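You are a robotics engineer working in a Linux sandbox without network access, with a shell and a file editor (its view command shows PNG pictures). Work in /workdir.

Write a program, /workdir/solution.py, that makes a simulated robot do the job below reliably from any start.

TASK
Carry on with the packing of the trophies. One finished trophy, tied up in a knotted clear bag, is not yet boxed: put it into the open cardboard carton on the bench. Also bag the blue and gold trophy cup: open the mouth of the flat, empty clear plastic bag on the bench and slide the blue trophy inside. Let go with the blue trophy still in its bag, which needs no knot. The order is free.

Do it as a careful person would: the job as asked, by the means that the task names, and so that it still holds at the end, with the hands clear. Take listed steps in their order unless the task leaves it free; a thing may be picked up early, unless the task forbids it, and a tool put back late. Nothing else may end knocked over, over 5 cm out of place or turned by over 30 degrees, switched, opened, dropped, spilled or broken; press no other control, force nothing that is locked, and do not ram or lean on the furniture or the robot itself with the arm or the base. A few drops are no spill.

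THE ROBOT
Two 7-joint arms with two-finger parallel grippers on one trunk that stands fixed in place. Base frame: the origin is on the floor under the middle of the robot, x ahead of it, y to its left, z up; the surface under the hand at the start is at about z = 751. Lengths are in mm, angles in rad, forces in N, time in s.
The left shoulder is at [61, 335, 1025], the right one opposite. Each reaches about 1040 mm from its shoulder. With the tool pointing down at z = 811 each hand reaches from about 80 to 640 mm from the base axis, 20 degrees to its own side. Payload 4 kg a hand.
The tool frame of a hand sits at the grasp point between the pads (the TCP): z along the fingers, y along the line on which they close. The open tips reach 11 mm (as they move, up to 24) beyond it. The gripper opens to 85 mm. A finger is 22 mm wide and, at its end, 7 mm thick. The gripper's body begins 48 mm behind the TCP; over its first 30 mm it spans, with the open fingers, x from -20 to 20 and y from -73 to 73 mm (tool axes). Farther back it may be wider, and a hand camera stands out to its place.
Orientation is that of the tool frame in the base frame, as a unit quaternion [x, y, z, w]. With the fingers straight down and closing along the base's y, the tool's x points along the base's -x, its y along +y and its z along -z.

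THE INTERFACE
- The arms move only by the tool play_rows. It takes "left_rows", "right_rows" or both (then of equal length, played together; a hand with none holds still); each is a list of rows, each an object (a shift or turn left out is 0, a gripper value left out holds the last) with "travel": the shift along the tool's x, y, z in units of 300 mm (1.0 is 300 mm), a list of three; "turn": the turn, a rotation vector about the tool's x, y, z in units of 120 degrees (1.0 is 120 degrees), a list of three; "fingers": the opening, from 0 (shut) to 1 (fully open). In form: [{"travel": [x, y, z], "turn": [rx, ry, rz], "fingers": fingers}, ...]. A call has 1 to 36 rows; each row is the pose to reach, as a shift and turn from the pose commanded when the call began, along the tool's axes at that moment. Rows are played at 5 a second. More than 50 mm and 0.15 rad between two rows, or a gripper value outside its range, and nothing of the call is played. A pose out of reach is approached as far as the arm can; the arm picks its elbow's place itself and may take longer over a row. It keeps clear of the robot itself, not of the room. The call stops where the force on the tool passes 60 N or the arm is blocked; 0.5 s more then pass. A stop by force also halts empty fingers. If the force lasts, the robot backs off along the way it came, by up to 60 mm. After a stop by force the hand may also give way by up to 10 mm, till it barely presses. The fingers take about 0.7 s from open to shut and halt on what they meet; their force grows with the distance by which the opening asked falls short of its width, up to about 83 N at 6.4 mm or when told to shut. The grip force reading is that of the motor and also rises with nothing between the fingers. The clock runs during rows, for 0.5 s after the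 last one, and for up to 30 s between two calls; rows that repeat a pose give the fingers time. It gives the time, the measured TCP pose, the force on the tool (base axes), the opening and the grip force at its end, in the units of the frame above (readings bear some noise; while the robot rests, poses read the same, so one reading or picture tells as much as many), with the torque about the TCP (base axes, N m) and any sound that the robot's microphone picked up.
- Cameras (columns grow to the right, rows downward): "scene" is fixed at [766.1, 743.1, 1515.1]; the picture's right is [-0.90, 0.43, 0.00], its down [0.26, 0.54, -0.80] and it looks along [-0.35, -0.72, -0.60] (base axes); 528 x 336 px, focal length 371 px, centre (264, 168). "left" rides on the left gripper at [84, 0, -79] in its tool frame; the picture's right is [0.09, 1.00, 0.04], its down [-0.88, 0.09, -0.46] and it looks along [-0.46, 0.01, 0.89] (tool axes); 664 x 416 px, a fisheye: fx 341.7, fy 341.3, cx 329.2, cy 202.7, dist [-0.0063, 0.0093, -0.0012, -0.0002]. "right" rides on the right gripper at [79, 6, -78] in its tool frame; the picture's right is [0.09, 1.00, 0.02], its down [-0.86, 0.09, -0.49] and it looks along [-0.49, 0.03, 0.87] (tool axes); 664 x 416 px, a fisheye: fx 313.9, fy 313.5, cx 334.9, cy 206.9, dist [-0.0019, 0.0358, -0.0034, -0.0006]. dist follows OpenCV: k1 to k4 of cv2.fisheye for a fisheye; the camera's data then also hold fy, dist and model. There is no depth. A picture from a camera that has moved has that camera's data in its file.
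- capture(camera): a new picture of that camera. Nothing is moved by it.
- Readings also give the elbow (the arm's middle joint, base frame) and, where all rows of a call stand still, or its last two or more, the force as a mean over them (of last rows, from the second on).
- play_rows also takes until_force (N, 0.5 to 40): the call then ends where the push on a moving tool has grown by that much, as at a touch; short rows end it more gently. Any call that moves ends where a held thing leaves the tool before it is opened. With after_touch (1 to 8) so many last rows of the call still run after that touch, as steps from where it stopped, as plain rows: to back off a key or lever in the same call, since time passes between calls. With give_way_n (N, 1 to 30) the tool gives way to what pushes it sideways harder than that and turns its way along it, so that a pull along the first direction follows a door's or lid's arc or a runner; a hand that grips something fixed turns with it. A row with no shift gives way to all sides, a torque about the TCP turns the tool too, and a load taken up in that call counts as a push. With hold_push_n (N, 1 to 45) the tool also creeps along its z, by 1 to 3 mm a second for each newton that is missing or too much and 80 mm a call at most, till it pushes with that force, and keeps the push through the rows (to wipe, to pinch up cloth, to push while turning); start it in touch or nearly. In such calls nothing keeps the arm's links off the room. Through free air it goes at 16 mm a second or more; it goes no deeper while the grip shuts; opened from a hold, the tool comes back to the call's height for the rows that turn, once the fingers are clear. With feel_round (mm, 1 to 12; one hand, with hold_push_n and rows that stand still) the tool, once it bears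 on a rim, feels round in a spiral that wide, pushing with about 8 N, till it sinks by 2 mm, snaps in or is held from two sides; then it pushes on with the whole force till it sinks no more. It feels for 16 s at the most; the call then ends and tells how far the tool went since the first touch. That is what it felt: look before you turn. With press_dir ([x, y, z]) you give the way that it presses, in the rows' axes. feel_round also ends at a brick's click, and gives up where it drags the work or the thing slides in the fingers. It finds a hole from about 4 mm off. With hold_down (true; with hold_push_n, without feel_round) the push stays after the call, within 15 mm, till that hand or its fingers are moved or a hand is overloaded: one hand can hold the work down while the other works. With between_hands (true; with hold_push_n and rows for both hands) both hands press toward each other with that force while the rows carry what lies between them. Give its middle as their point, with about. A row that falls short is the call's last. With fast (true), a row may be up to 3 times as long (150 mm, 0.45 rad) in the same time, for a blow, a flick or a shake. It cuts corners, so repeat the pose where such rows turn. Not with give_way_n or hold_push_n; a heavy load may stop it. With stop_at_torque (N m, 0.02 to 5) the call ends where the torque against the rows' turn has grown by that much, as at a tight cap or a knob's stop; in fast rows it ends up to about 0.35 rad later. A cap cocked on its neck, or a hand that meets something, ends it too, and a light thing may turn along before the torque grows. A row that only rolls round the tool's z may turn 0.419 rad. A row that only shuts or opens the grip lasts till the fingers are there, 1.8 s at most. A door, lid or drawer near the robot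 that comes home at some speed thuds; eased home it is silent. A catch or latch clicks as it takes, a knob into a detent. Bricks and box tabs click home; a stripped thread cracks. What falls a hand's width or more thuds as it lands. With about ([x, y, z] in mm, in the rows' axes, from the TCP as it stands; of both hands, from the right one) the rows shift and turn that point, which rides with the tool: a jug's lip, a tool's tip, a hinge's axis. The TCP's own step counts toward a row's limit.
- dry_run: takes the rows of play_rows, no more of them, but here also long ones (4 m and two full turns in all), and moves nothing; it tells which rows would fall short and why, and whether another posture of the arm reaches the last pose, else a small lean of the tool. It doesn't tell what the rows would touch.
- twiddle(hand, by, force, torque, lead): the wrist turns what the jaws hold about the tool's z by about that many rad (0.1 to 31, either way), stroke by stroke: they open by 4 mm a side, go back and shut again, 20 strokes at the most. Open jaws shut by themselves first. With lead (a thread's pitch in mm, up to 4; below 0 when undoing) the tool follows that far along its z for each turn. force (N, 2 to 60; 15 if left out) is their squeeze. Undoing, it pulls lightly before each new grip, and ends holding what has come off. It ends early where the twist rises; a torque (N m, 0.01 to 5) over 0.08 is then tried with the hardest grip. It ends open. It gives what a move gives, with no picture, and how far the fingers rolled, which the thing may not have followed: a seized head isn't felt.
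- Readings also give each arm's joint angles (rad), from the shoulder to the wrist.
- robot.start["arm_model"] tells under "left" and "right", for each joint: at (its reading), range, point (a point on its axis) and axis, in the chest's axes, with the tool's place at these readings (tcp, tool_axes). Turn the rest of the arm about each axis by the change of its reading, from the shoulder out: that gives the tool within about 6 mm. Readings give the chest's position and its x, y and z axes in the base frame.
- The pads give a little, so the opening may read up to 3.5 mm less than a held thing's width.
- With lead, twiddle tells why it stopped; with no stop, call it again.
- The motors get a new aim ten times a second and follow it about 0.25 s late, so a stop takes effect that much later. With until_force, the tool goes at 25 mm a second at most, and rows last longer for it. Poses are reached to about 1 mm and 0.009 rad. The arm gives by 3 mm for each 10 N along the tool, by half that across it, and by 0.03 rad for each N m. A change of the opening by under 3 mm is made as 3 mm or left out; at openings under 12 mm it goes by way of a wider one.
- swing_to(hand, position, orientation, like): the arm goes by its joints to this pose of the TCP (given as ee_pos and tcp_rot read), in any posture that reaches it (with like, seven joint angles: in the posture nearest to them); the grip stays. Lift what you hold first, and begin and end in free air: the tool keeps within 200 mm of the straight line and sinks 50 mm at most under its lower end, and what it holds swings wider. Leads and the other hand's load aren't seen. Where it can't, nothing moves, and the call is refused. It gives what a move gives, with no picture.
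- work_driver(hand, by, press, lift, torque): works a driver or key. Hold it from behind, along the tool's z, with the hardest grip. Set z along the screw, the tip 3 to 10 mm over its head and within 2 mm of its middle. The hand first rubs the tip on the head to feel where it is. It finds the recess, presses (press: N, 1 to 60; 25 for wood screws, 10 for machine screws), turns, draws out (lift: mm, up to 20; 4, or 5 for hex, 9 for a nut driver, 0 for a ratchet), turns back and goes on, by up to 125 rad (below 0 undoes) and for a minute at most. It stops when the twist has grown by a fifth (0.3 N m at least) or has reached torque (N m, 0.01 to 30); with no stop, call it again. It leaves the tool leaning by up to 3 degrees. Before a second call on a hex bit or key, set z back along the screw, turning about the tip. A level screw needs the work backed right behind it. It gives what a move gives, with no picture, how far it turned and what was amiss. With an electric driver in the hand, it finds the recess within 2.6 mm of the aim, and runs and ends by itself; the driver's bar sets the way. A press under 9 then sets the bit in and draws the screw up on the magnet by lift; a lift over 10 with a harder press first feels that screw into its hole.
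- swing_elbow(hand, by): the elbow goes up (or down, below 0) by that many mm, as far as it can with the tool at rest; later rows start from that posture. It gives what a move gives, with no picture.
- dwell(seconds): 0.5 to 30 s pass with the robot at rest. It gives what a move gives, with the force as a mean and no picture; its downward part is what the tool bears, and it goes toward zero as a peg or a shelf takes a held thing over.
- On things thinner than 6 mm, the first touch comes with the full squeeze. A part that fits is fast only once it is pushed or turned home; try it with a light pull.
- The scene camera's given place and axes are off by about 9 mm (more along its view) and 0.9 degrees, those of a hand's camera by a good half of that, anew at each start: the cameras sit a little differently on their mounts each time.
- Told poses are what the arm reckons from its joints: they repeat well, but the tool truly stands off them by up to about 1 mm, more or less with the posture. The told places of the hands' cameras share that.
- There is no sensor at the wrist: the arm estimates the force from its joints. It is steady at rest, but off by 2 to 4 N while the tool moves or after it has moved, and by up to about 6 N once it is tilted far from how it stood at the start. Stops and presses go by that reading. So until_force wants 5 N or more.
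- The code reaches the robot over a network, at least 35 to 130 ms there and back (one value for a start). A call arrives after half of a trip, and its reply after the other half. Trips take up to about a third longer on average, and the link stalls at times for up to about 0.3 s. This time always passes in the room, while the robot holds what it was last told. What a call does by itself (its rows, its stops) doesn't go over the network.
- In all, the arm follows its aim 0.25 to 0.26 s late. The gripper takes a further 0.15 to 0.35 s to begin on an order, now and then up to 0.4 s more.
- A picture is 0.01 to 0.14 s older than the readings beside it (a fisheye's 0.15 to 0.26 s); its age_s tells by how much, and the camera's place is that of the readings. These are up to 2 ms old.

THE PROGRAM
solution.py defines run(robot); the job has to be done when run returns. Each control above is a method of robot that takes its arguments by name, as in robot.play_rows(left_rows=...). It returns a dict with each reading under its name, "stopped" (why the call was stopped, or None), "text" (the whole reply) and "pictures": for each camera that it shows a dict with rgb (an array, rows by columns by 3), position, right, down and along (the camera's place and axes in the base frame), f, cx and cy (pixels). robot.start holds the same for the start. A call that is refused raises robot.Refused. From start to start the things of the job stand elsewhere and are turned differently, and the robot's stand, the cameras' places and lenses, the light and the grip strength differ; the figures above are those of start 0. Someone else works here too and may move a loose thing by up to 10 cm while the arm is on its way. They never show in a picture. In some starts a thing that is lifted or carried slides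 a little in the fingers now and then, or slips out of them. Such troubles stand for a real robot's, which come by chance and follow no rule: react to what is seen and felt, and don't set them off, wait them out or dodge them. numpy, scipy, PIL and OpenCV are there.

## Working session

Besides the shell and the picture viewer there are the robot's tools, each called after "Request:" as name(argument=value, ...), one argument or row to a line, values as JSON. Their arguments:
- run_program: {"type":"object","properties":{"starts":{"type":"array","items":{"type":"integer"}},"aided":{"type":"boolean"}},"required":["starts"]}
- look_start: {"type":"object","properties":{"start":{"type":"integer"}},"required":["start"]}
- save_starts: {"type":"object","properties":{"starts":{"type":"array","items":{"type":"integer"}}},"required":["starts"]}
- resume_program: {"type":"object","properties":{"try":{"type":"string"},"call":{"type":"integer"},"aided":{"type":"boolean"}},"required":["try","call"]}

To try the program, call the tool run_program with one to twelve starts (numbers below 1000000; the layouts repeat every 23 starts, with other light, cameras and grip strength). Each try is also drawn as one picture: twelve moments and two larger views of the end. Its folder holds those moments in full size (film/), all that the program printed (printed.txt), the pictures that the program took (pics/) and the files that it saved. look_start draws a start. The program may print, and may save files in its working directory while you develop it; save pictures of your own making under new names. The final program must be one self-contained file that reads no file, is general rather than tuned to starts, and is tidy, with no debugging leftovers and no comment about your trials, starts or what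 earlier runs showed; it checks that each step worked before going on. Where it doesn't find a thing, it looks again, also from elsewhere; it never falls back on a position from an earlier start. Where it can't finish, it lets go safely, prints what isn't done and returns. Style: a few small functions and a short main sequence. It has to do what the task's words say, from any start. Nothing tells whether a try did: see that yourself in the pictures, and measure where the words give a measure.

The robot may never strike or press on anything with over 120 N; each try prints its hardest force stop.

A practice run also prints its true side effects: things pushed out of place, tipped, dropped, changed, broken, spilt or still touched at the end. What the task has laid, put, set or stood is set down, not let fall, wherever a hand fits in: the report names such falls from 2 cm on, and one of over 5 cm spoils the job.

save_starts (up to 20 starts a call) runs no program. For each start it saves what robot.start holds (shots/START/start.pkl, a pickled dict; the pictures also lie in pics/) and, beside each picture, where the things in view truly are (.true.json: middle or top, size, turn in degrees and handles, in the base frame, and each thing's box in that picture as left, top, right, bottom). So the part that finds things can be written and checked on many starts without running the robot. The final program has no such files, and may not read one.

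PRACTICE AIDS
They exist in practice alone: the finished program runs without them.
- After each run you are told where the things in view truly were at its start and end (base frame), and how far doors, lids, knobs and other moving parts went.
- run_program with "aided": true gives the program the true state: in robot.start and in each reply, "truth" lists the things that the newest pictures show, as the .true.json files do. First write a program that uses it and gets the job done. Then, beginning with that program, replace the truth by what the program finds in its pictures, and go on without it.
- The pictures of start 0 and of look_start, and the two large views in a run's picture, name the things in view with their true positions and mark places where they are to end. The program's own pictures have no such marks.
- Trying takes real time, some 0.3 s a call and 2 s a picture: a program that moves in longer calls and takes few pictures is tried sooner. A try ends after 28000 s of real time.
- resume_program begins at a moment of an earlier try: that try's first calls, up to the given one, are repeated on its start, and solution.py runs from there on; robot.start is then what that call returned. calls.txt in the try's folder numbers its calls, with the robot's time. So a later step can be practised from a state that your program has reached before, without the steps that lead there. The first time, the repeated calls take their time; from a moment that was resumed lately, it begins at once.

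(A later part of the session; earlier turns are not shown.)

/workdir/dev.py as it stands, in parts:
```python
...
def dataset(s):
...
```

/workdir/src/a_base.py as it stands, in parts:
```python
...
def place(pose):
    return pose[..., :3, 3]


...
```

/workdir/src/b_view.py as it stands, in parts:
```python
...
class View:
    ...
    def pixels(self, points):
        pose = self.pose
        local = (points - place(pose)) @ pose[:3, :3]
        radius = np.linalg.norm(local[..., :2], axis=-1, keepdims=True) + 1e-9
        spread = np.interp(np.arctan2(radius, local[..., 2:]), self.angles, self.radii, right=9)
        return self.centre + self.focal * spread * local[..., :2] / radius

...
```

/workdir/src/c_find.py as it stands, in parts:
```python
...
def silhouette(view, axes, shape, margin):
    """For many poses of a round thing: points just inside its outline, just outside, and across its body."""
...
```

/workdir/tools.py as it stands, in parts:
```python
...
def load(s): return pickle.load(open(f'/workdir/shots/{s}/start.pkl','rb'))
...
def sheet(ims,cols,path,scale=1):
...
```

View /workdir/v/s.png

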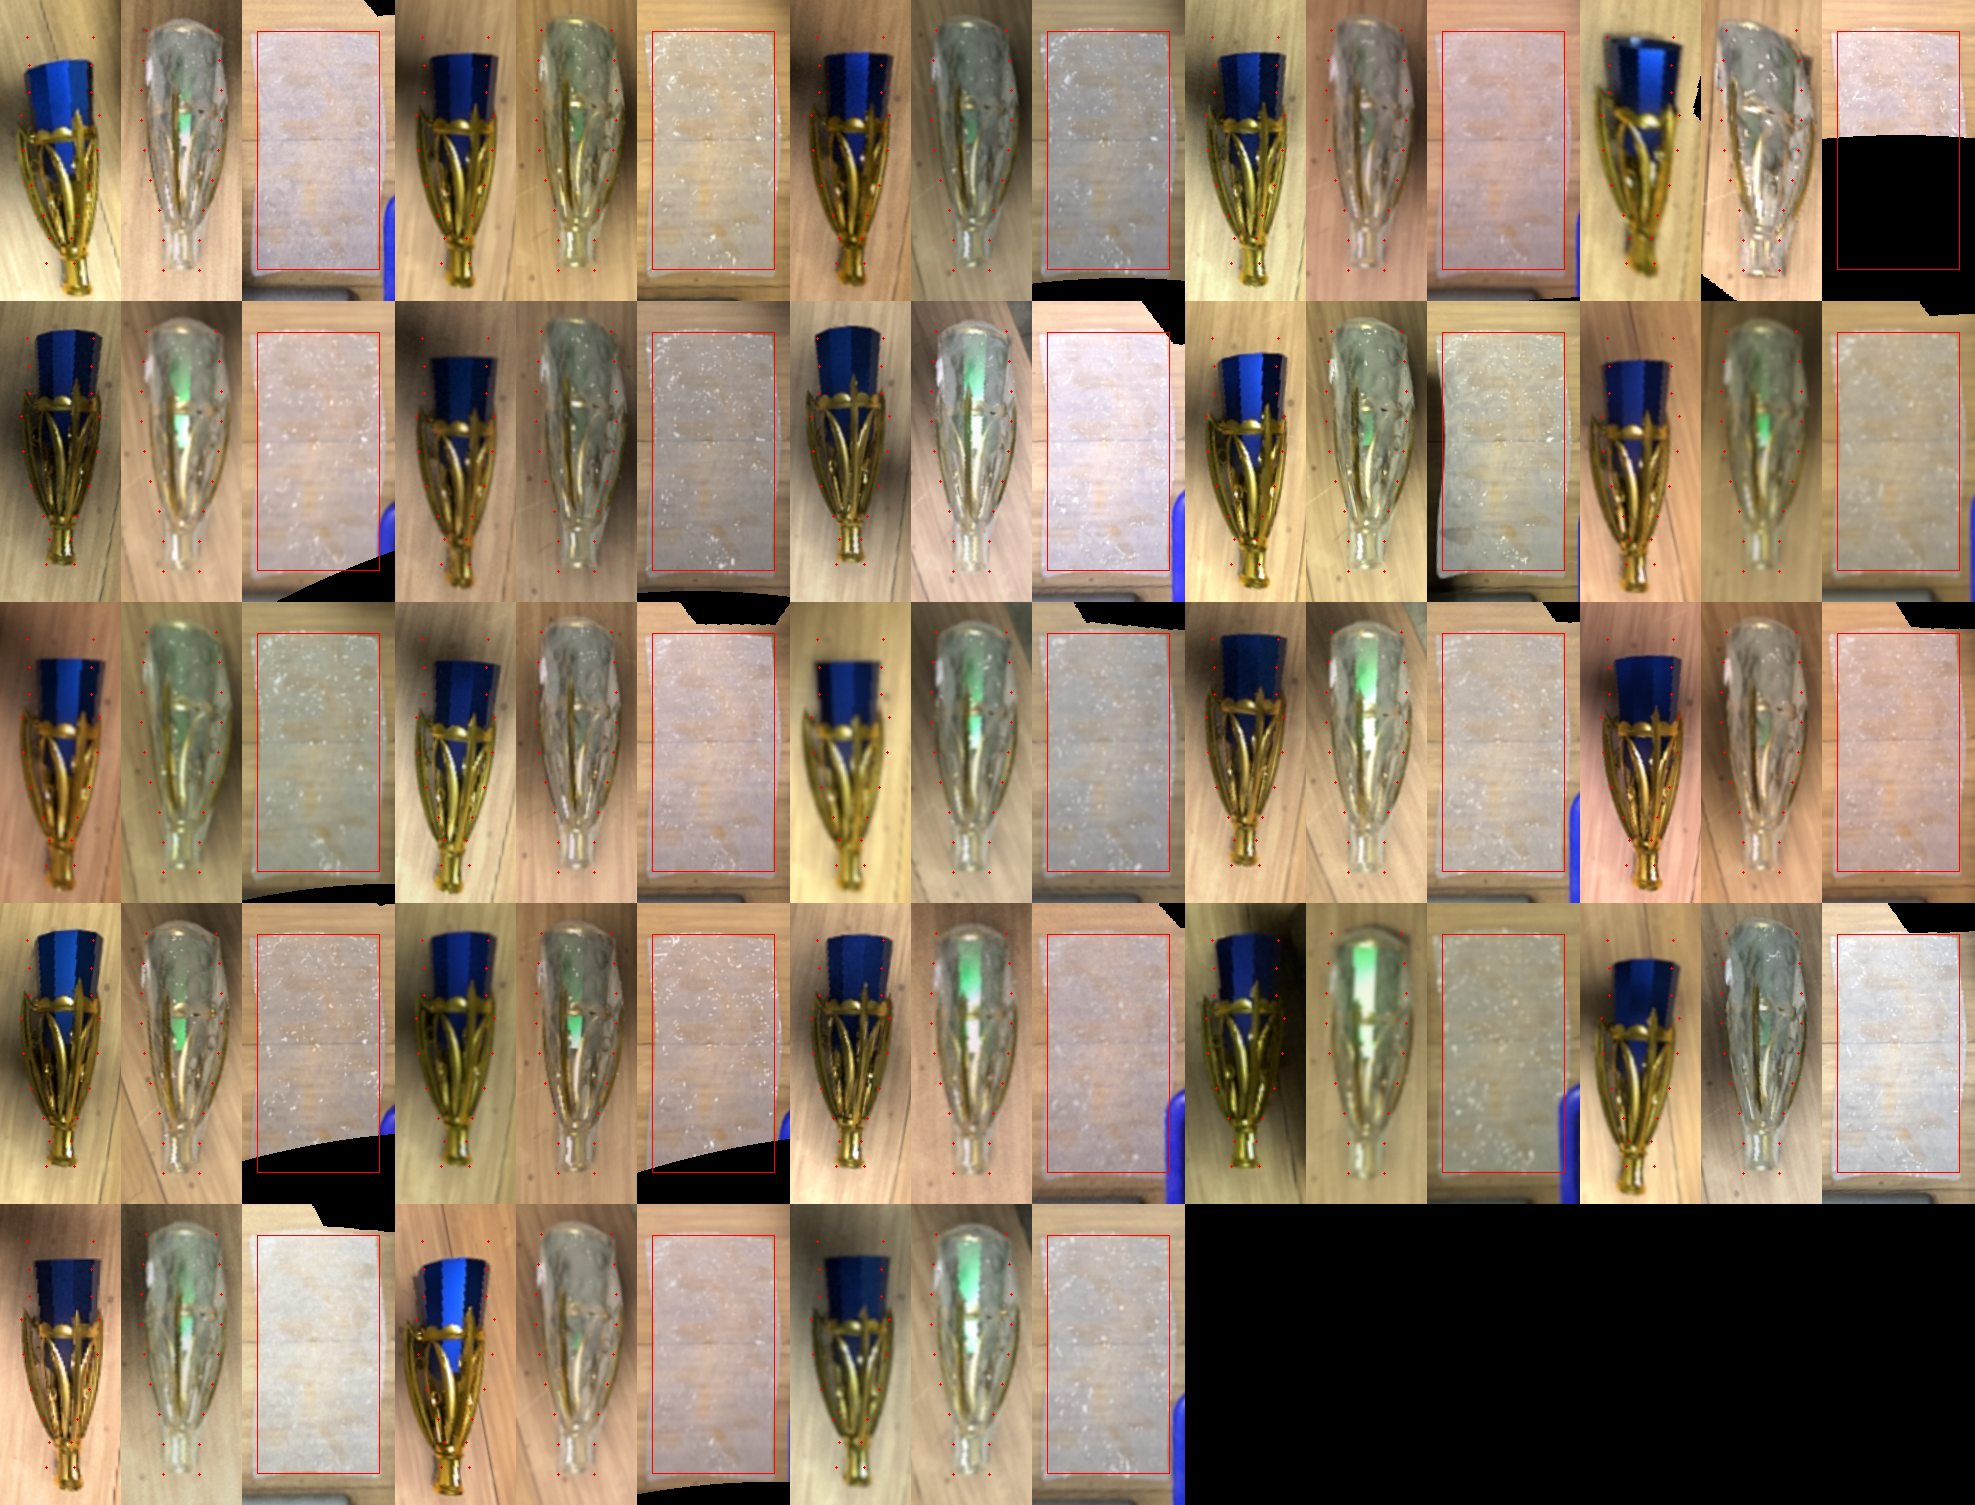

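```bash
cd /workdir && ls && cat src/a_base.py
```

```text
cmp.py
col.py
cz.py
dev.py
e1.py
e10.py
e11.py
e12.py
e13.py
e2.py
e3.py
e4.py
e5.py
e6.py
e7.py
e8.py
e9.py
ikfit.py
kin.py
lay.py
lib.py
pics
runs
sh.py
shelf.py
shots
solution.py
src
start0
t1.py
t2.py
t3.py
t4.py
t5.py
t6.py
t7.py
tools.py
v
zoom.py
"""Box the knotted trophy pack and slide the blue trophy into the flat bag.

Poses are 4 x 4 matrices in the base frame; lengths are in mm, angles in degrees, joints in rad.
The sizes of things are nominal ones and are multiplied by the measured scale of the workplace.
"""
import itertools

import cv2
import numpy as np
from scipy import ndimage, optimize
from scipy.spatial.transform import Rotation

X, Y, Z = np.eye(3)
HANDS = ('left', 'right')
FULL_OPENING = 85.
WRIST_BEHIND_TCP = 310.


class Setback(Exception):
    """A step did not work."""


# ---------------------------------------------------------------- geometry

def unit(v):
    return v / np.linalg.norm(v, axis=-1, keepdims=True)


def shift(*v):
    pose = np.eye(4)
    pose[:3, 3] = np.ravel(v)
    return pose


def turn(axis, degrees):
    pose = np.eye(4)
    pose[:3, :3] = cv2.Rodrigues(axis * np.radians(degrees))[0]
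    return pose


def inverse(pose):
    return np.linalg.inv(pose)


def place(pose):
    return pose[..., :3, 3]


def apply(pose, points):
    """Points (n, 3) given in a frame, or in each of many frames, as seen from the base."""
    return np.asarray(points, float) @ np.swapaxes(pose[..., :3, :3], -1, -2) + pose[..., None, :3, 3]


def heading(v):
    return np.degrees(np.arctan2(v[1], v[0]))


def pointing(at, yaw, pitch):
    """A frame whose z points along yaw and pitch degrees below level; its x (the camera's side) is on top."""
    return shift(at) @ turn(Z, yaw) @ turn(Y, pitch - 90) @ turn(X, 180)


def leaning(at, camera, toward, degrees):
    """A tool that points down with its camera on the given side, then tipped to point toward a heading."""
    return shift(at) @ turn(turn(Z, toward)[:3, 1], -degrees) @ pointing(0 * Z, camera, 90)


def difference(a, b):
    """The shift and the rotation vector, in a's axes, that lead from pose a to pose b."""
    step = inverse(a) @ b
    return place(step), Rotation.from_matrix(step[..., :3, :3]).as_rotvec()


def between(a, b, count):
    """Evenly spaced poses after a, up to b; a and b may be stacks of poses."""
    travel, spin = difference(a, b)
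    poses = []
    for part in np.arange(1, count + 1) / count:
        step = np.broadcast_to(np.eye(4), a.shape).copy()
        step[..., :3, :3] = Rotation.from_rotvec(spin * part).as_matrix()
        step[..., :3, 3] = travel * part
        poses.append(a @ step)
    return poses


def steps(a, b, length, angle):
    """How many steps of at most that length (mm) and angle (rad) lead from a to b."""
    travel, spin = (np.linalg.norm(v, axis=-1).max() for v in difference(a, b))
    return int(max(travel / length, spin / angle)) + 1


# ---------------------------------------------------------------- the robot

class Arm:
    """The kinematics of one arm, for many postures at once."""

    def __init__(self, start, hand):
        model = start['arm_model'][hand]
        chest = shift(start['chest position'])
        chest[:3, :3] = np.transpose(start['chest axes'])
        self.inward = 1 if hand == 'right' else -1
        self.zero, self.limits = np.array(model['at']), np.array(model['range']).T
        self.points, self.axes = apply(chest, model['point']), unit(np.array(model['axis']) @ chest[:3, :3].T)
        self.tool = shift(apply(chest, [model['tcp']]))
        self.tool[:3, :3] = Rotation.from_quat(start[hand + '_tcp_rot']).as_matrix()
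        self.shoulder = self.points[1]

    def forward(self, joints):
        """The tool's poses, a point on each joint's axis and those axes."""
        link, points, axes = np.tile(np.eye(4), (len(joints), 1, 1)), [], []
        for point, axis, angles in zip(self.points, self.axes, (joints - self.zero).T):
            points.append(apply(link, [point])[:, 0])
            axes.append(link[:, :3, :3] @ axis)
            step = np.tile(np.eye(4), (len(joints), 1, 1))
            step[:, :3, :3] = Rotation.from_rotvec(angles[:, None] * axis).as_matrix()
            step[:, :3, 3] = point - step[:, :3, :3] @ point
            link = link @ step
        return link @ self.tool, np.stack(points, 1), np.stack(axes, 1)

    def follow(self, joints, goals, rounds=3):
        """The postures reached by the least joint motion, as the robot does it, and the mm they fall short."""
        for remaining in range(rounds, -1, -1):
            tool, points, axes = self.forward(joints)
            spin = Rotation.from_matrix(goals[:, :3, :3] @ np.swapaxes(tool[:, :3, :3], 1, 2)).as_rotvec()
            error = np.hstack([(place(goals) - place(tool)) / 300, spin])
            if not remaining:
                return joints, 300 * np.linalg.norm(error, axis=1)
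            effect = np.concatenate([np.cross(axes, place(tool)[:, None] - points) / 300, axes], 2)
            damped = np.swapaxes(effect, 1, 2) @ effect + 1e-3 * np.eye(6)
            step = (effect @ np.linalg.solve(damped, error[..., None]))[..., 0]
            step /= np.maximum(1, np.abs(step).max(1, keepdims=True) / .4)
            joints = np.clip(joints + step, self.limits[0] + .06, self.limits[1] - .06)

    def upright(self, pose):
        """The untwisted posture, elbow up, for a pose."""
        wrist = place(pose) - WRIST_BEHIND_TCP * pose[:3, 2] - self.shoulder
        swing = self.inward * np.arctan2(wrist[1], wrist[0])
        joints = np.array([[swing, .3, 0, 1.4, 0, 1.4, roll] for roll in (-2., 0., 2.)])
        for _ in range(8):
            joints[:, 0], joints[:, 2] = swing, 0
            joints, short = self.follow(joints, np.array([pose] * 3), 4)
        return joints[np.argmin(short + np.abs(joints[:, 4:]).sum(1))]


class Rig:
    """The robot's controls, in terms of poses."""

    def __init__(self, robot):
        self.robot, self.state = robot, robot.start
        self.arms = {hand: Arm(robot.start, hand) for hand in HANDS}
        self.mounts = {camera: np.zeros(6) for camera in HANDS + ('scene',)}

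    def pose(self, hand):
        pose = shift(self.state[hand + '_ee_pos'])
        pose[:3, :3] = Rotation.from_quat(self.state[hand + '_tcp_rot']).as_matrix()
        return pose

    def joints(self, hand):
        return np.array(self.state[hand + '_joint angles'])

    def opening(self, hand):
        return self.state[hand + '_opening']

    def force(self, hand):
        return np.array(self.state[hand + '_ft_force'])

    def look(self, *cameras):
        self.state = self.robot.dwell(seconds=.5)
        return [View(self.robot.capture(camera=camera)['pictures'][camera], camera, self) for camera in cameras]

    def try_move(self, ways, pace=45., opening=None, **options):
        """Take each hand through its list of poses, at most pace mm a row; tell whether they all arrived."""
        ends = {hand: [self.pose(hand)] + list(way) for hand, way in ways.items()}
        paths = {hand: [] for hand in ways}
        for leg in range(len(next(iter(ways.values())))):
            count = max(steps(*way[leg:leg + 2], pace, min(.135, .03 + pace / 400)) for way in ends.values())
            for hand, way in ends.items():
                paths[hand] += between(*way[leg:leg + 2], count)
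        fingers = {} if opening is None else {'fingers': opening / FULL_OPENING}
        for first in range(0, len(next(iter(paths.values()))), 36):
            parts = {hand: np.array(path[first:first + 36]) for hand, path in paths.items()}
            rows = {hand + '_rows': [dict(travel=(travel / 300).tolist(), turn=(np.degrees(spin) / 120).tolist(), **fingers)
                                     for travel, spin in zip(*difference(self.pose(hand), part))]
                    for hand, part in parts.items()}
            self.state = self.robot.play_rows(**rows, **options)
            if self.state['stopped'] or any(steps(self.pose(hand), part[-1], 8, .06) > 1 for hand, part in parts.items()):
                return False
        return True

    def move(self, hand, *way, **options):
        if not self.try_move({hand: way}, **options):
            raise Setback(f'the {hand} hand did not get there ({self.state["stopped"] or "out of reach"})')

    def grip(self, hand, opening, rows=2, **options):
        self.state = self.robot.play_rows(**{hand + '_rows': [{'fingers': opening / FULL_OPENING}] * rows}, **options)
        return self.opening(hand)

    def untwist(self, hand):
        """Bring the arm into its upright posture, in hops so short that the tool hardly strays."""
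        pose, arm, now = self.pose(hand), self.arms[hand], self.joints(hand)
        change = arm.upright(pose) - now
        hops = int(np.abs(change).max() / .7 + .65)
        for hop in range(1, hops + 1):
            joints, _ = arm.follow((now + change * hop / hops)[None], pose[None], 8)
            self.state = self.robot.swing_to(hand=hand, position=place(pose).tolist(), like=joints[0].tolist(),
                                             orientation=Rotation.from_matrix(pose[:3, :3]).as_quat().tolist())
```

```bash
cd /workdir && cat src/b_view.py src/c_find.py e13.py dev.py t7.py
```

```text
# ---------------------------------------------------------------- pictures

def blur(image, sigma):
    return cv2.GaussianBlur(image, (0, 0), sigma)


def mounted(pose, error):
    """A camera's pose, corrected by a shift and a rotation vector in its own axes."""
    step = shift(error[:3])
    step[:3, :3] = cv2.Rodrigues(error[3:])[0]
    return pose @ step


class View:
    """One picture with its camera, and maps of it that hardly depend on the light's strength."""

    def __init__(self, picture, camera, rig):
        self.camera, self.mounts = camera, rig.mounts
        self.told = shift(picture['position'])
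        self.told[:3, :3] = np.transpose([picture['right'], picture['down'], picture['along']])
        self.focal = np.array([picture['f'], picture.get('fy', picture['f'])])
        self.centre = np.array([picture['cx'], picture['cy']]) - .5
        self.angles = np.linspace(0, 1.45, 600)
        self.radii = (self.angles * np.polyval([*picture['dist'][::-1], 1], self.angles ** 2)
                      if 'dist' in picture else np.tan(self.angles))
        self.rgb = np.ascontiguousarray(picture['rgb'], np.uint8)
        red, green, blue = np.moveaxis(np.log(blur(np.float32(self.rgb), .7) + 10), 2, 0)
        self.light = (red + green + blue) / 3
        self.usable = self.clear_of_gripper(rig) if camera in HANDS else np.ones(red.shape, bool)
        wood = (red > blue + .15) & (red > np.median(red)) | (red - blue == (red - blue).max())
        self.blueness, self.greenness = (tint - np.median(tint[wood]) for tint in (blue - green, green - red))
        self.blue = np.clip((self.blueness + self.greenness - .55) / .3, 0, 1) * np.clip((blue - red) / .25, 0, 1)
        self.gold = np.clip((-self.blueness - .15) / .2, 0, 1)

    @property
    def pose(self):
        return mounted(self.told, self.mounts[self.camera])

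    def clear_of_gripper(self, rig):
        in_tool = inverse(rig.pose(self.camera)) @ self.told
        rays = self.rays(np.dstack(np.indices(self.light.shape)[::-1])) @ in_tool[:3, :3].T
        reach = (in_tool[0, 3] - 5) / np.maximum(-rays[..., :1], 1e-3)
        _, across, along = np.moveaxis(place(in_tool) + rays * reach, 2, 0)
        beside = np.abs(across) - rig.opening(self.camera) / 2
        gripper = (along < np.interp(beside, [16, 27, 80], [42, 4, -40])) & ((beside > -8) | (along < -35))
        black = ndimage.binary_opening(self.rgb.max(2) < 4, iterations=2)
        return ~gripper & ~ndimage.binary_dilation(black, iterations=5)

    def rays(self, pixels):
        """Unit rays in the camera's axes."""
        flat = (pixels - self.centre) / self.focal
        radius = np.linalg.norm(flat, axis=-1, keepdims=True) + 1e-9
        angle = np.interp(radius, self.radii, self.angles)
        return np.concatenate([flat / radius * np.sin(angle), np.cos(angle)], -1)

    def pixels(self, points):
        pose = self.pose
        local = (points - place(pose)) @ pose[:3, :3]
        radius = np.linalg.norm(local[..., :2], axis=-1, keepdims=True) + 1e-9
        spread = np.interp(np.arctan2(radius, local[..., 2:]), self.angles, self.radii, right=9)
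        return self.centre + self.focal * spread * local[..., :2] / radius

    def at(self, image, points):
        """A map's values where the points appear; NaN where they can't be seen."""
        pixels = np.float32(self.pixels(points)).reshape(-1, points.shape[-2], 2)
        masked = np.where(self.usable, np.float32(image), np.float32('nan'))
        return cv2.remap(masked, pixels, None, cv2.INTER_LINEAR, borderValue=np.nan).reshape(points.shape[:-1])


def plane(frame, reach_x, reach_y, pitch):
    """A grid of points on a frame's xy plane, indexed [x, y]."""
    x, y = (np.arange(-int(reach / pitch), int(reach / pitch) + 1) * pitch for reach in (reach_x, reach_y))
    return place(frame) + x[:, None, None] * frame[:3, 0] + y[:, None] * frame[:3, 1]


def matched_rays(views):
    """For the features that two views share: the views' numbers and the two rays."""
    sift, features, pairs, rays = cv2.SIFT_create(contrastThreshold=.012), [], [], []
    for view in views:
        spots, codes = sift.detectAndCompute(cv2.cvtColor(view.rgb, cv2.COLOR_RGB2GRAY), np.uint8(view.usable))
        features.append((view.rays(np.array([spot.pt for spot in spots]) - .25), codes))
    for i, j in itertools.combinations(range(len(views)), 2):
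        for best, second in cv2.BFMatcher().knnMatch(features[i][1], features[j][1], k=2):
            if best.distance < .78 * second.distance:
                pairs.append((i, j))
                rays.append((features[i][0][best.queryIdx], features[j][0][best.trainIdx]))
    return np.array(pairs), np.array(rays)


def calibrate(rig, views):
    """Find how the cameras truly sit on their mounts: rays to the same feature must meet."""
    pairs, rays = matched_rays(views)
    usual = np.array([3.5, 3.5, 7, .006, .006, .006]) * [[1], [1], [1.7]]

    def misses(errors):
        rig.mounts.update(zip(rig.mounts, errors.reshape(3, 6) * usual))
        poses = np.array([view.pose for view in views])[pairs]
        a, b = np.einsum('nkij,nkj->kni', poses[..., :3, :3], rays)
        base = place(poses[:, 1]) - place(poses[:, 0])
        lever = np.linalg.norm(np.cross(base, a), axis=1) + np.linalg.norm(np.cross(base, b), axis=1) + 100
        return 450 * (np.cross(a, b) * base).sum(1) / lever

    errors = np.zeros(18)
    for tolerance in (6, 3, 1.5, 1, .7, .7):
        weights = 1 / (1 + (misses(errors) / tolerance) ** 2) / tolerance
        errors = optimize.least_squares(lambda e: np.r_[weights * misses(e), e], errors).x
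    misses(errors)


def bench_height(views):
    """The height at which the grain of the bench lines up in all views."""
    def agreement(height, pitch):
        grid = plane(shift(540, 0, height), 260, 420, pitch)
        tops = [view.at(blur(view.light, pitch / 3), grid) for view in views]
        grain = np.nan_to_num([np.tanh((top - blur(top, 2)) / .015) for top in tops])
        return (grain.sum(0) ** 2).sum() / (grain ** 2).sum()

    lowest = min(view.pose[2, 3] for view in views)
    rough = max(np.arange(lowest - 620, lowest - 220, 5), key=lambda height: agreement(height, 5))
    return max(rough + np.arange(-8, 8.1, .5), key=lambda height: agreement(height, 2))


# ---------------------------------------------------------------- finding things

BAG_LENGTH, BAG_WIDTH = 311., 160.


def lying(guesses, height):
    """Frames on the bench for rows of x, y and heading."""
    frames = np.tile(shift(0, 0, height), (len(guesses), 1, 1))
    frames[:, :3, :3] = Rotation.from_rotvec(np.radians(guesses[:, 2:3]) * Z).as_matrix()
    frames[:, :2, 3] = guesses[:, :2]
    return frames


def every(*ranges):
    return np.array(list(itertools.product(*ranges)), float)


def search(score, guesses, spread, keep=48, rounds=9):
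    """Refine the best guesses by ever smaller random steps; score gets the rows and how coarse they are (1 to 0)."""
    def rate(rows, coarse):
        return np.concatenate([score(rows[i:i + 2000], coarse) for i in range(0, len(rows), 2000)])

    random, values = np.random.default_rng(0), rate(guesses, 1)
    for coarse in .68 ** np.arange(rounds):
        seeds = guesses[np.argsort(-values)[:max(3, int(keep * coarse))]]
        tries = seeds[:, None] + coarse * np.multiply(spread, random.normal(size=(len(seeds), 60, len(spread))))
        tries[:, 0] = seeds
        rated = rate(tries.reshape(-1, len(spread)), coarse).reshape(len(seeds), -1)
        guesses, values = tries[np.arange(len(seeds)), rated.argmax(1)], rated.max(1)
    return guesses[values.argmax()], values.max()


def carton_panels():
    """The corners of the carton's walls and open flaps, in its own frame."""
    for side, out, half, height, angle in ((270, 140, 145, 145, 140), (180, 145, 139, 142, 125),
                                           (90, 140, 145, 145, 96), (0, 145, 139, 142, 104)):
        foot, fold = np.array([out, 0, 0]), np.array([out, 0, height])
        tip = fold + 139 * turn(Y, angle)[:3, :3] @ -X
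        for low, high in ((foot, fold), (fold, tip)):
            yield apply(turn(Z, side), [low - half * Y, low + half * Y, high + half * Y, high - half * Y])


def edge_distances(view, bins):
    """For each of several directions, how far each pixel is from an edge that runs that way."""
    dx, dy = (cv2.Sobel(blur(view.light, 1), -1, *order) * 100 for order in ((1, 0), (0, 1)))
    edges = (cv2.Canny(np.int16(dx), np.int16(dy), 14, 36, L2gradient=True) > 0) & view.usable
    direction = np.arctan2(dx, -dy)
    return np.array([cv2.distanceTransform(np.uint8(~edges | (np.abs(np.sin(direction - angle)) > .26)), cv2.DIST_L2, 3)
                     for angle in np.arange(bins) * np.pi / bins])


def find_carton(views, height, scale):
    """The carton's frame and scale, from the edges of its walls and flaps, and how well they fit."""
    bins, panels = 12, np.array(list(carton_panels()))
    edges = np.concatenate([panels[:, [1, 2]], panels[:, [2, 3]], panels[1::2, [3, 0]], panels[::2, [0, 1]]])
    distances = [edge_distances(view, bins) for view in views]

    def score(guesses, coarse):
        marks = np.linspace(edges[:, 0], edges[:, 1], 5 if coarse == 1 else 9, axis=1)[:, 1:-1]
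        points = apply(lying(guesses, height), marks.reshape(-1, 3) * guesses[:, 3, None, None])
        total = 0
        for view, distance in zip(views, distances):
            pixels = view.pixels(points).reshape(len(guesses), *marks.shape[:2], 2)
            run = np.gradient(pixels, axis=2)
            direction = np.rint(np.arctan2(run[..., 1], run[..., 0]) * bins / np.pi).astype(int) % bins
            inside = np.clip(pixels, 0, np.subtract(view.usable.shape[::-1], 1))
            column, row = np.moveaxis(np.rint(inside).astype(int), 3, 0)
            seen = view.usable[row, column] & (inside == pixels).all(3)
            support = 1 / (1 + (distance[direction, row, column] / (1.5 + 9 * coarse)) ** 2)
            total += (seen * (support - .1 - .25 * coarse)).mean((1, 2))
        return total / len(views)

    guesses = every(range(420, 1080, 32), range(-820, -60, 32), range(0, 360, 8), [scale])
    best, fit = search(score, guesses, [16, 16, 4, .01])
    quarters = best + np.outer(range(0, 360, 90), [0, 0, 1, 0])
    best, fit = search(score, np.repeat(quarters, 4, 0), [10, 10, 3, .01])
    return lying(best[None], height)[0], best[3], fit


# Round things: rows of (distance from the middle toward the foot, radius).
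TROPHY = np.array([(-113, 33), (-85, 31), (-58, 31), (-35, 39), (0, 37), (35, 29), (65, 17), (88, 11), (113, 14)], float)
PACK = np.array([(-120, 35), (-90, 38), (-60, 40), (-30, 40), (0, 37), (30, 31), (60, 22), (90, 18), (120, 18)], float)


def axis_frame(frame, scale):
    """For a round thing that lies at a bench frame: the frame at its middle whose z runs toward its foot."""
    return frame @ pointing(33 * scale * Z, 0, 5)


def silhouette(view, axes, shape, margin):
    """For many poses of a round thing: points just inside its outline, just outside, and across its body."""
    along, radii = axes[:, None, :3, 2], shape[:, 1:]
    middles = place(axes)[:, None] + shape[:, :1] * along
    sight = unit(middles - place(view.pose))
    side = unit(np.cross(along, sight))
    bulge = np.cross(side, along) * -np.sign((sight * along).sum(2, keepdims=True))

    def outline(grow):
        flanks = [middles + sign * np.maximum(radii + grow, 0) * side for sign in (-1, 1)]
        ends = [(middles + radii * (part * side + sign * np.sqrt(1 - part ** 2) * bulge) + sign * grow * along)[:, [end]]
                for end, sign in ((0, -1), (-1, 1)) for part in (-.6, 0, .6)]
        return np.concatenate([(flank[:, 1:] + flank[:, :-1]) / 2 for flank in flanks] + ends, 1)

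    return outline(-margin), outline(margin), np.stack([middles + part * radii * side for part in (-.5, 0, .5)], 1)


def trophy_fit(views, axes, scale, coarse):
    total = 0
    for view in views:
        inner, outer, body = silhouette(view, axes, TROPHY * scale, 2 + 12 * coarse)
        blue, gold = (blur(image, 1 + 4 * coarse) for image in (view.blue, view.gold))
        total += np.nan_to_num(view.at(blue + gold, inner) - view.at(blue + gold, outer)).mean(1) * .6
        total += np.nan_to_num(view.at(blue - .3, body[:, :, 1:3])).mean((1, 2)) * .35
        total += np.nan_to_num(view.at(gold - blue - .3, body[:, :, 5:8])).mean((1, 2)) * .25
    return total / len(views)


def pack_fit(views, axes, scale, coarse):
    total = 0
    for view in views:
        inner, outer, body = silhouette(view, axes, PACK * scale, 4 + 12 * coarse)
        film, bare = (blur(image, 1 + 4 * coarse) for image in (view.greenness, view.blue + view.gold))
        total += np.nan_to_num(np.tanh((view.at(film, inner) - view.at(film, outer)) / .05)).mean(1)
        total -= np.nan_to_num(view.at(bare, body)).mean((1, 2))
    return total / len(views)


def find_round(fit, views, bench, near=None):
    """The axis frame of the trophy or the pack, lying on the bench outside the carton, and how well it fits."""
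    def score(guesses, coarse):
        return fit(views, axis_frame(lying(guesses, bench.height), bench.scale), bench.scale, coarse)

    guesses = every(range(200, 860, 22), range(-700, 700, 22), range(0, 360, 15))
    guesses = guesses[np.abs(apply(inverse(bench.carton), guesses)[:, :2]).max(1) > 165 * bench.scale]
    if near is not None:
        guesses = guesses[np.linalg.norm(guesses[:, :2] - near[:2, 3], axis=1) < 140]
    best, value = search(score, guesses, [9, 9, 6])
    return axis_frame(lying(best[None], bench.height)[0], bench.scale), value


def find_bag(views, height, scale):
    """The frame at the middle of the flat bag, with x from its mouth to its closed end, and how well it fits."""
    half = np.array([BAG_LENGTH, BAG_WIDTH, 0]) * scale / 2
    border = np.array([(x, y, 0) for x in (-1, 1) for y in (-.7, -.25, .25, .7)] +
                      [(x, y, 0) for y in (-1, 1) for x in np.linspace(-.85, .85, 7)])

    def score(guesses, coarse):
        inner, outer = (apply(lying(guesses, height + 2), border * half + np.fix(border) * sign * (6 + 14 * coarse))
                        for sign in (-1, 1))
        total = 0
        for view in views:
            film = blur((view.blueness + view.greenness) * (1 - view.blue), 2 + 4 * coarse)
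            total += np.nan_to_num(np.tanh((view.at(film, inner) - view.at(film, outer)) / .2)).mean(1)
        return total / len(views)

    best, value = search(score, every(range(440, 1000, 22), range(-350, 450, 22), range(-48, 49, 8)), [9, 9, 3])
    return lying(best[None], height)[0], value

import pickle
def View(p,camera,rig): return dict(p,camera=camera,tool=rig.pose(camera) if camera in HANDS else None,opening=rig.opening(camera) if camera in HANDS else None)
def run(robot):
    rig=Rig(robot); views=[View(p,c,rig) for c,p in robot.start['pictures'].items()]
    z=min(rig.pose(h)[2,3] for h in HANDS)+30
    stations=[(leaning([360,220,z],180,0,0),leaning([360,-220,z],180,0,0)),
              (leaning([430,300,z],270,0,15),leaning([390,-250,z],170,-10,30)),
              (leaning([480,90,z],310,310,65),leaning([390,-420,z],90,0,30)),
              (leaning([480,150,z],0,0,28),leaning([380,-540,z],15,15,65))]
    for i,(l,r) in enumerate(stations):
        ok=rig.try_move({'left':[l],'right':[r]},opening=0.)
        if i==0:
            for h in HANDS: rig.untwist(h)
        views+=rig.look(*HANDS)
        if not ok: print('short',i,rig.state['stopped'])
    views+=rig.look('scene')
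    pickle.dump((robot.start,views,rig.state),open('data.pkl','wb'))
import glob,pickle,time,sys,os
for f in sorted(glob.glob('/workdir/src/*.py')): exec(compile(open(f).read(),f,'exec'))
from tools import sheet, truth as truth_of
np.set_printoptions(precision=2,suppress=True,linewidth=200)
class Rb: pass
def dataset(s):
    start,raw,state=pickle.load(open(sorted(glob.glob(f'/workdir/runs/02[12]_start{s}/data.pkl'))[-1],'rb'))
    r=Rb(); r.start=start; rig=Rig(r); views=[]
    for p in raw:
        if p['tool'] is not None:
            h=p['camera']; rig.state={h+'_ee_pos':p['tool'][:3,3],h+'_tcp_rot':Rotation.from_matrix(p['tool'][:3,:3]).as_quat(),h+'_opening':p['opening']}
        views.append(View(p,p['camera'],rig))
    rig.state=state
    T=truth_of(s) if s<43 else start['truth']; g=lambda n:[t for t in T if t['name']==n]
    car=g('packing carton')[0]
    tr=dict(zt=car['foot_top_z'][0],k=car['size'][0]/293,carton=(*car['centre'][:2],car['yaw']),pack=np.array(g('knotted trophy pack')[0]['centre']),trophy=np.array(min(g('trophy cup'),key=lambda t:np.hypot(t['centre'][0]-400,t['centre'][1]+200))['centre']),bag=np.array(g('clear plastic bag')[0]['corners']))
    if os.path.exists(f'/workdir/v/cal{s}.pkl'): m,tr['zv']=pickle.load(open(f'/workdir/v/cal{s}.pkl','rb')); rig.mounts.update(m)
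    return rig,views,tr
ALL=range(23,46)
from dev import *
from types import SimpleNamespace as NS
ims=[]; out={}
def top(v,F,rx,ry,p=1.):
    g=plane(F,rx,ry,p); return np.nan_to_num(np.dstack([v.at(v.rgb[...,c],g) for c in range(3)])).astype(np.uint8)
for s in ALL:
    rig,views,tr=dataset(s); t0=time.time(); k=tr['k']
    B=NS(height=tr['zv'],scale=k,carton=shift(*tr['carton'][:2],tr['zt'])@turn(Z,tr['carton'][2]))
    T,f1=find_round(trophy_fit,[views[i] for i in (3,4,7)],B); t1=time.time()
    P,f2=find_round(pack_fit,[views[i] for i in (3,5,9)],B); t2=time.time()
    G,f3=find_bag([views[i] for i in (3,6,9)],B.height,k)
    C=tr['bag']; C=C[np.argsort(C[:,0])]; ya=heading(C[2]+C[3]-C[0]-C[1])
    print(s,'tro',(apply(inverse(T),[tr['trophy']])[0]/k).round(1),round(heading(T[:,2])),round(f1,2),'pack',(apply(inverse(P),[tr['pack']])[0]/k).round(1),round(heading(P[:,2])),round(f2,2),'bag',(apply(inverse(G),[C.mean(0)])[0]/k).round(1),round(heading(G[:,0])-ya,1),round(f3,2),round(t1-t0,1),round(t2-t1,1),round(time.time()-t2,1),flush=True)
    out[s]=(T,P,G)
    sc=np.diag([k,k,k,1]); row=[]
    for v,F,sh in ((views[4],T,TROPHY),(views[3],P,PACK)):
        im=top(v,F@turn(Y,-90)@sc,150,60).copy()
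        for a,r in sh:
            for sg in(-1,1): cv2.circle(im,(int(60+sg*r),int(150+a)),1,(255,0,0),-1)
        row.append(im)
    im=top(views[9],G@sc,195,100,1.3).copy(); cv2.rectangle(im,(76-61,150-119),(76+61,150+119),(255,0,0),1); row.append(im[:301])
    ims.append(np.hstack(row))
pickle.dump(out,open('v/found.pkl','wb'))
sheet(ims,5,'v/s.png')
```

```bash
cd /workdir && cat tools.py && cat > t8.py <<'EOF'
from dev import *
found=pickle.load(open('v/found.pkl','rb'))
ims=[]
for s in (23,25,28,31):
    rig,views,tr=dataset(s); k=tr['k']; T=found[s][0]
    for i in (3,4,6,7):
        v=views[i]; c=v.pixels(place(T)[None])[0]; 
        r=int(170*k*v.focal[0]/np.linalg.norm(place(T)-place(v.pose)))
        S=200/r
        M=np.array([[S,0,200-S*c[0]],[0,S,200-S*c[1]]])
        im=cv2.warpAffine(v.rgb,M,(400,400),flags=cv2.INTER_CUBIC)
        inner,outer,body=silhouette(v,T[None],TROPHY*k,2)
        for P,col in ((inner[0],(0,255,0)),(outer[0],(255,0,0))):
            for p in v.pixels(P): cv2.circle(im,tuple(np.int32(M@[*p,1])),1,col,-1)
        ims.append(im)
sheet(ims,4,'v/s.png')
EOF
python t8.py
```

```text
import pickle, json, numpy as np, cv2
from PIL import Image
def load(s): return pickle.load(open(f'/workdir/shots/{s}/start.pkl','rb'))
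def truth(s):
    out=[]
    for c in ('scene','right','left'):
        for t in json.load(open(f'/workdir/shots/{s}/pics/000_{c}.true.json'))['things']:
            if not any(o['name']==t['name'] and o['centre']==t['centre'] for o in out): out.append(t)
    return out
def sheet(ims,cols,path,scale=1):
    h=max(i.shape[0] for i in ims); w=max(i.shape[1] for i in ims)
    rows=(len(ims)+cols-1)//cols
    S=np.zeros((rows*h,cols*w,3),np.uint8)
    for k,i in enumerate(ims):
        if i.ndim==2: i=np.dstack([i]*3)
        S[k//cols*h:k//cols*h+i.shape[0],k%cols*w:k%cols*w+i.shape[1]]=i[...,:3]
    if scale!=1: S=cv2.resize(S,None,fx=scale,fy=scale,interpolation=cv2.INTER_CUBIC if scale>1 else cv2.INTER_AREA)
    Image.fromarray(S).save(path)
import glob, os
def project(c,P):
    d=np.asarray(P,float)-c['position']; x,y,z=d@c['right'],d@c['down'],d@c['along']
    if 'dist' not in c: return np.stack([c['cx']+c['f']*x/z,c['cy']+c['f']*y/z],-1)
    r=np.hypot(x,y)+1e-9; t=np.arctan2(r,z); k=c['dist']; t=t*(1+k[0]*t**2+k[1]*t**4+k[2]*t**6+k[3]*t**8)
    return np.stack([c['cx']+c['f']*t*x/r,c['cy']+c['fy']*t*y/r],-1)
def rundir(r): return sorted(glob.glob('/workdir/runs/'+(f'{r:03d}' if isinstance(r,int) else r)+'*'))[-1] if r!='last' else sorted(glob.glob('/workdir/runs/*'))[-1]
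def loadf(f):
    c={k:(np.array(v) if isinstance(v,list) else v) for k,v in json.load(open(f[:-3]+'json')).items()}; c['rgb']=np.array(Image.open(f).convert('RGB')); c['file']=f; return c
def pic(r,n): return loadf(sorted(glob.glob(f'{rundir(r)}/pics/{n:03d}*.png'))[0])
def pics(r): return [loadf(f) for f in sorted(glob.glob(f'{rundir(r)}/pics/*.png')) if not os.path.basename(f).startswith('000')]
def ortho(c,o,u,v,w,h,res=1.):
    i,j=np.meshgrid((np.arange(int(w/res))-w/res/2)*res,(np.arange(int(h/res))-h/res/2)*res)
    P=np.asarray(o,float)+i[...,None]*np.asarray(u)+j[...,None]*np.asarray(v)
    return cv2.remap(c['rgb'],project(c,P).astype(np.float32),None,cv2.INTER_CUBIC)
def grid(im,res,step=20):
    im=im.copy(); h,w=im.shape[:2]
    for k in range(-50,50):
        x=int(w/2+k*step/res); y=int(h/2+k*step/res)
        if 0<=x<w: im[::3,x]=(255,0,0) if k%5==0 else (0,200,200)
        if 0<=y<h: im[y,::3]=(255,0,0) if k%5==0 else (0,200,200)
    return im
```

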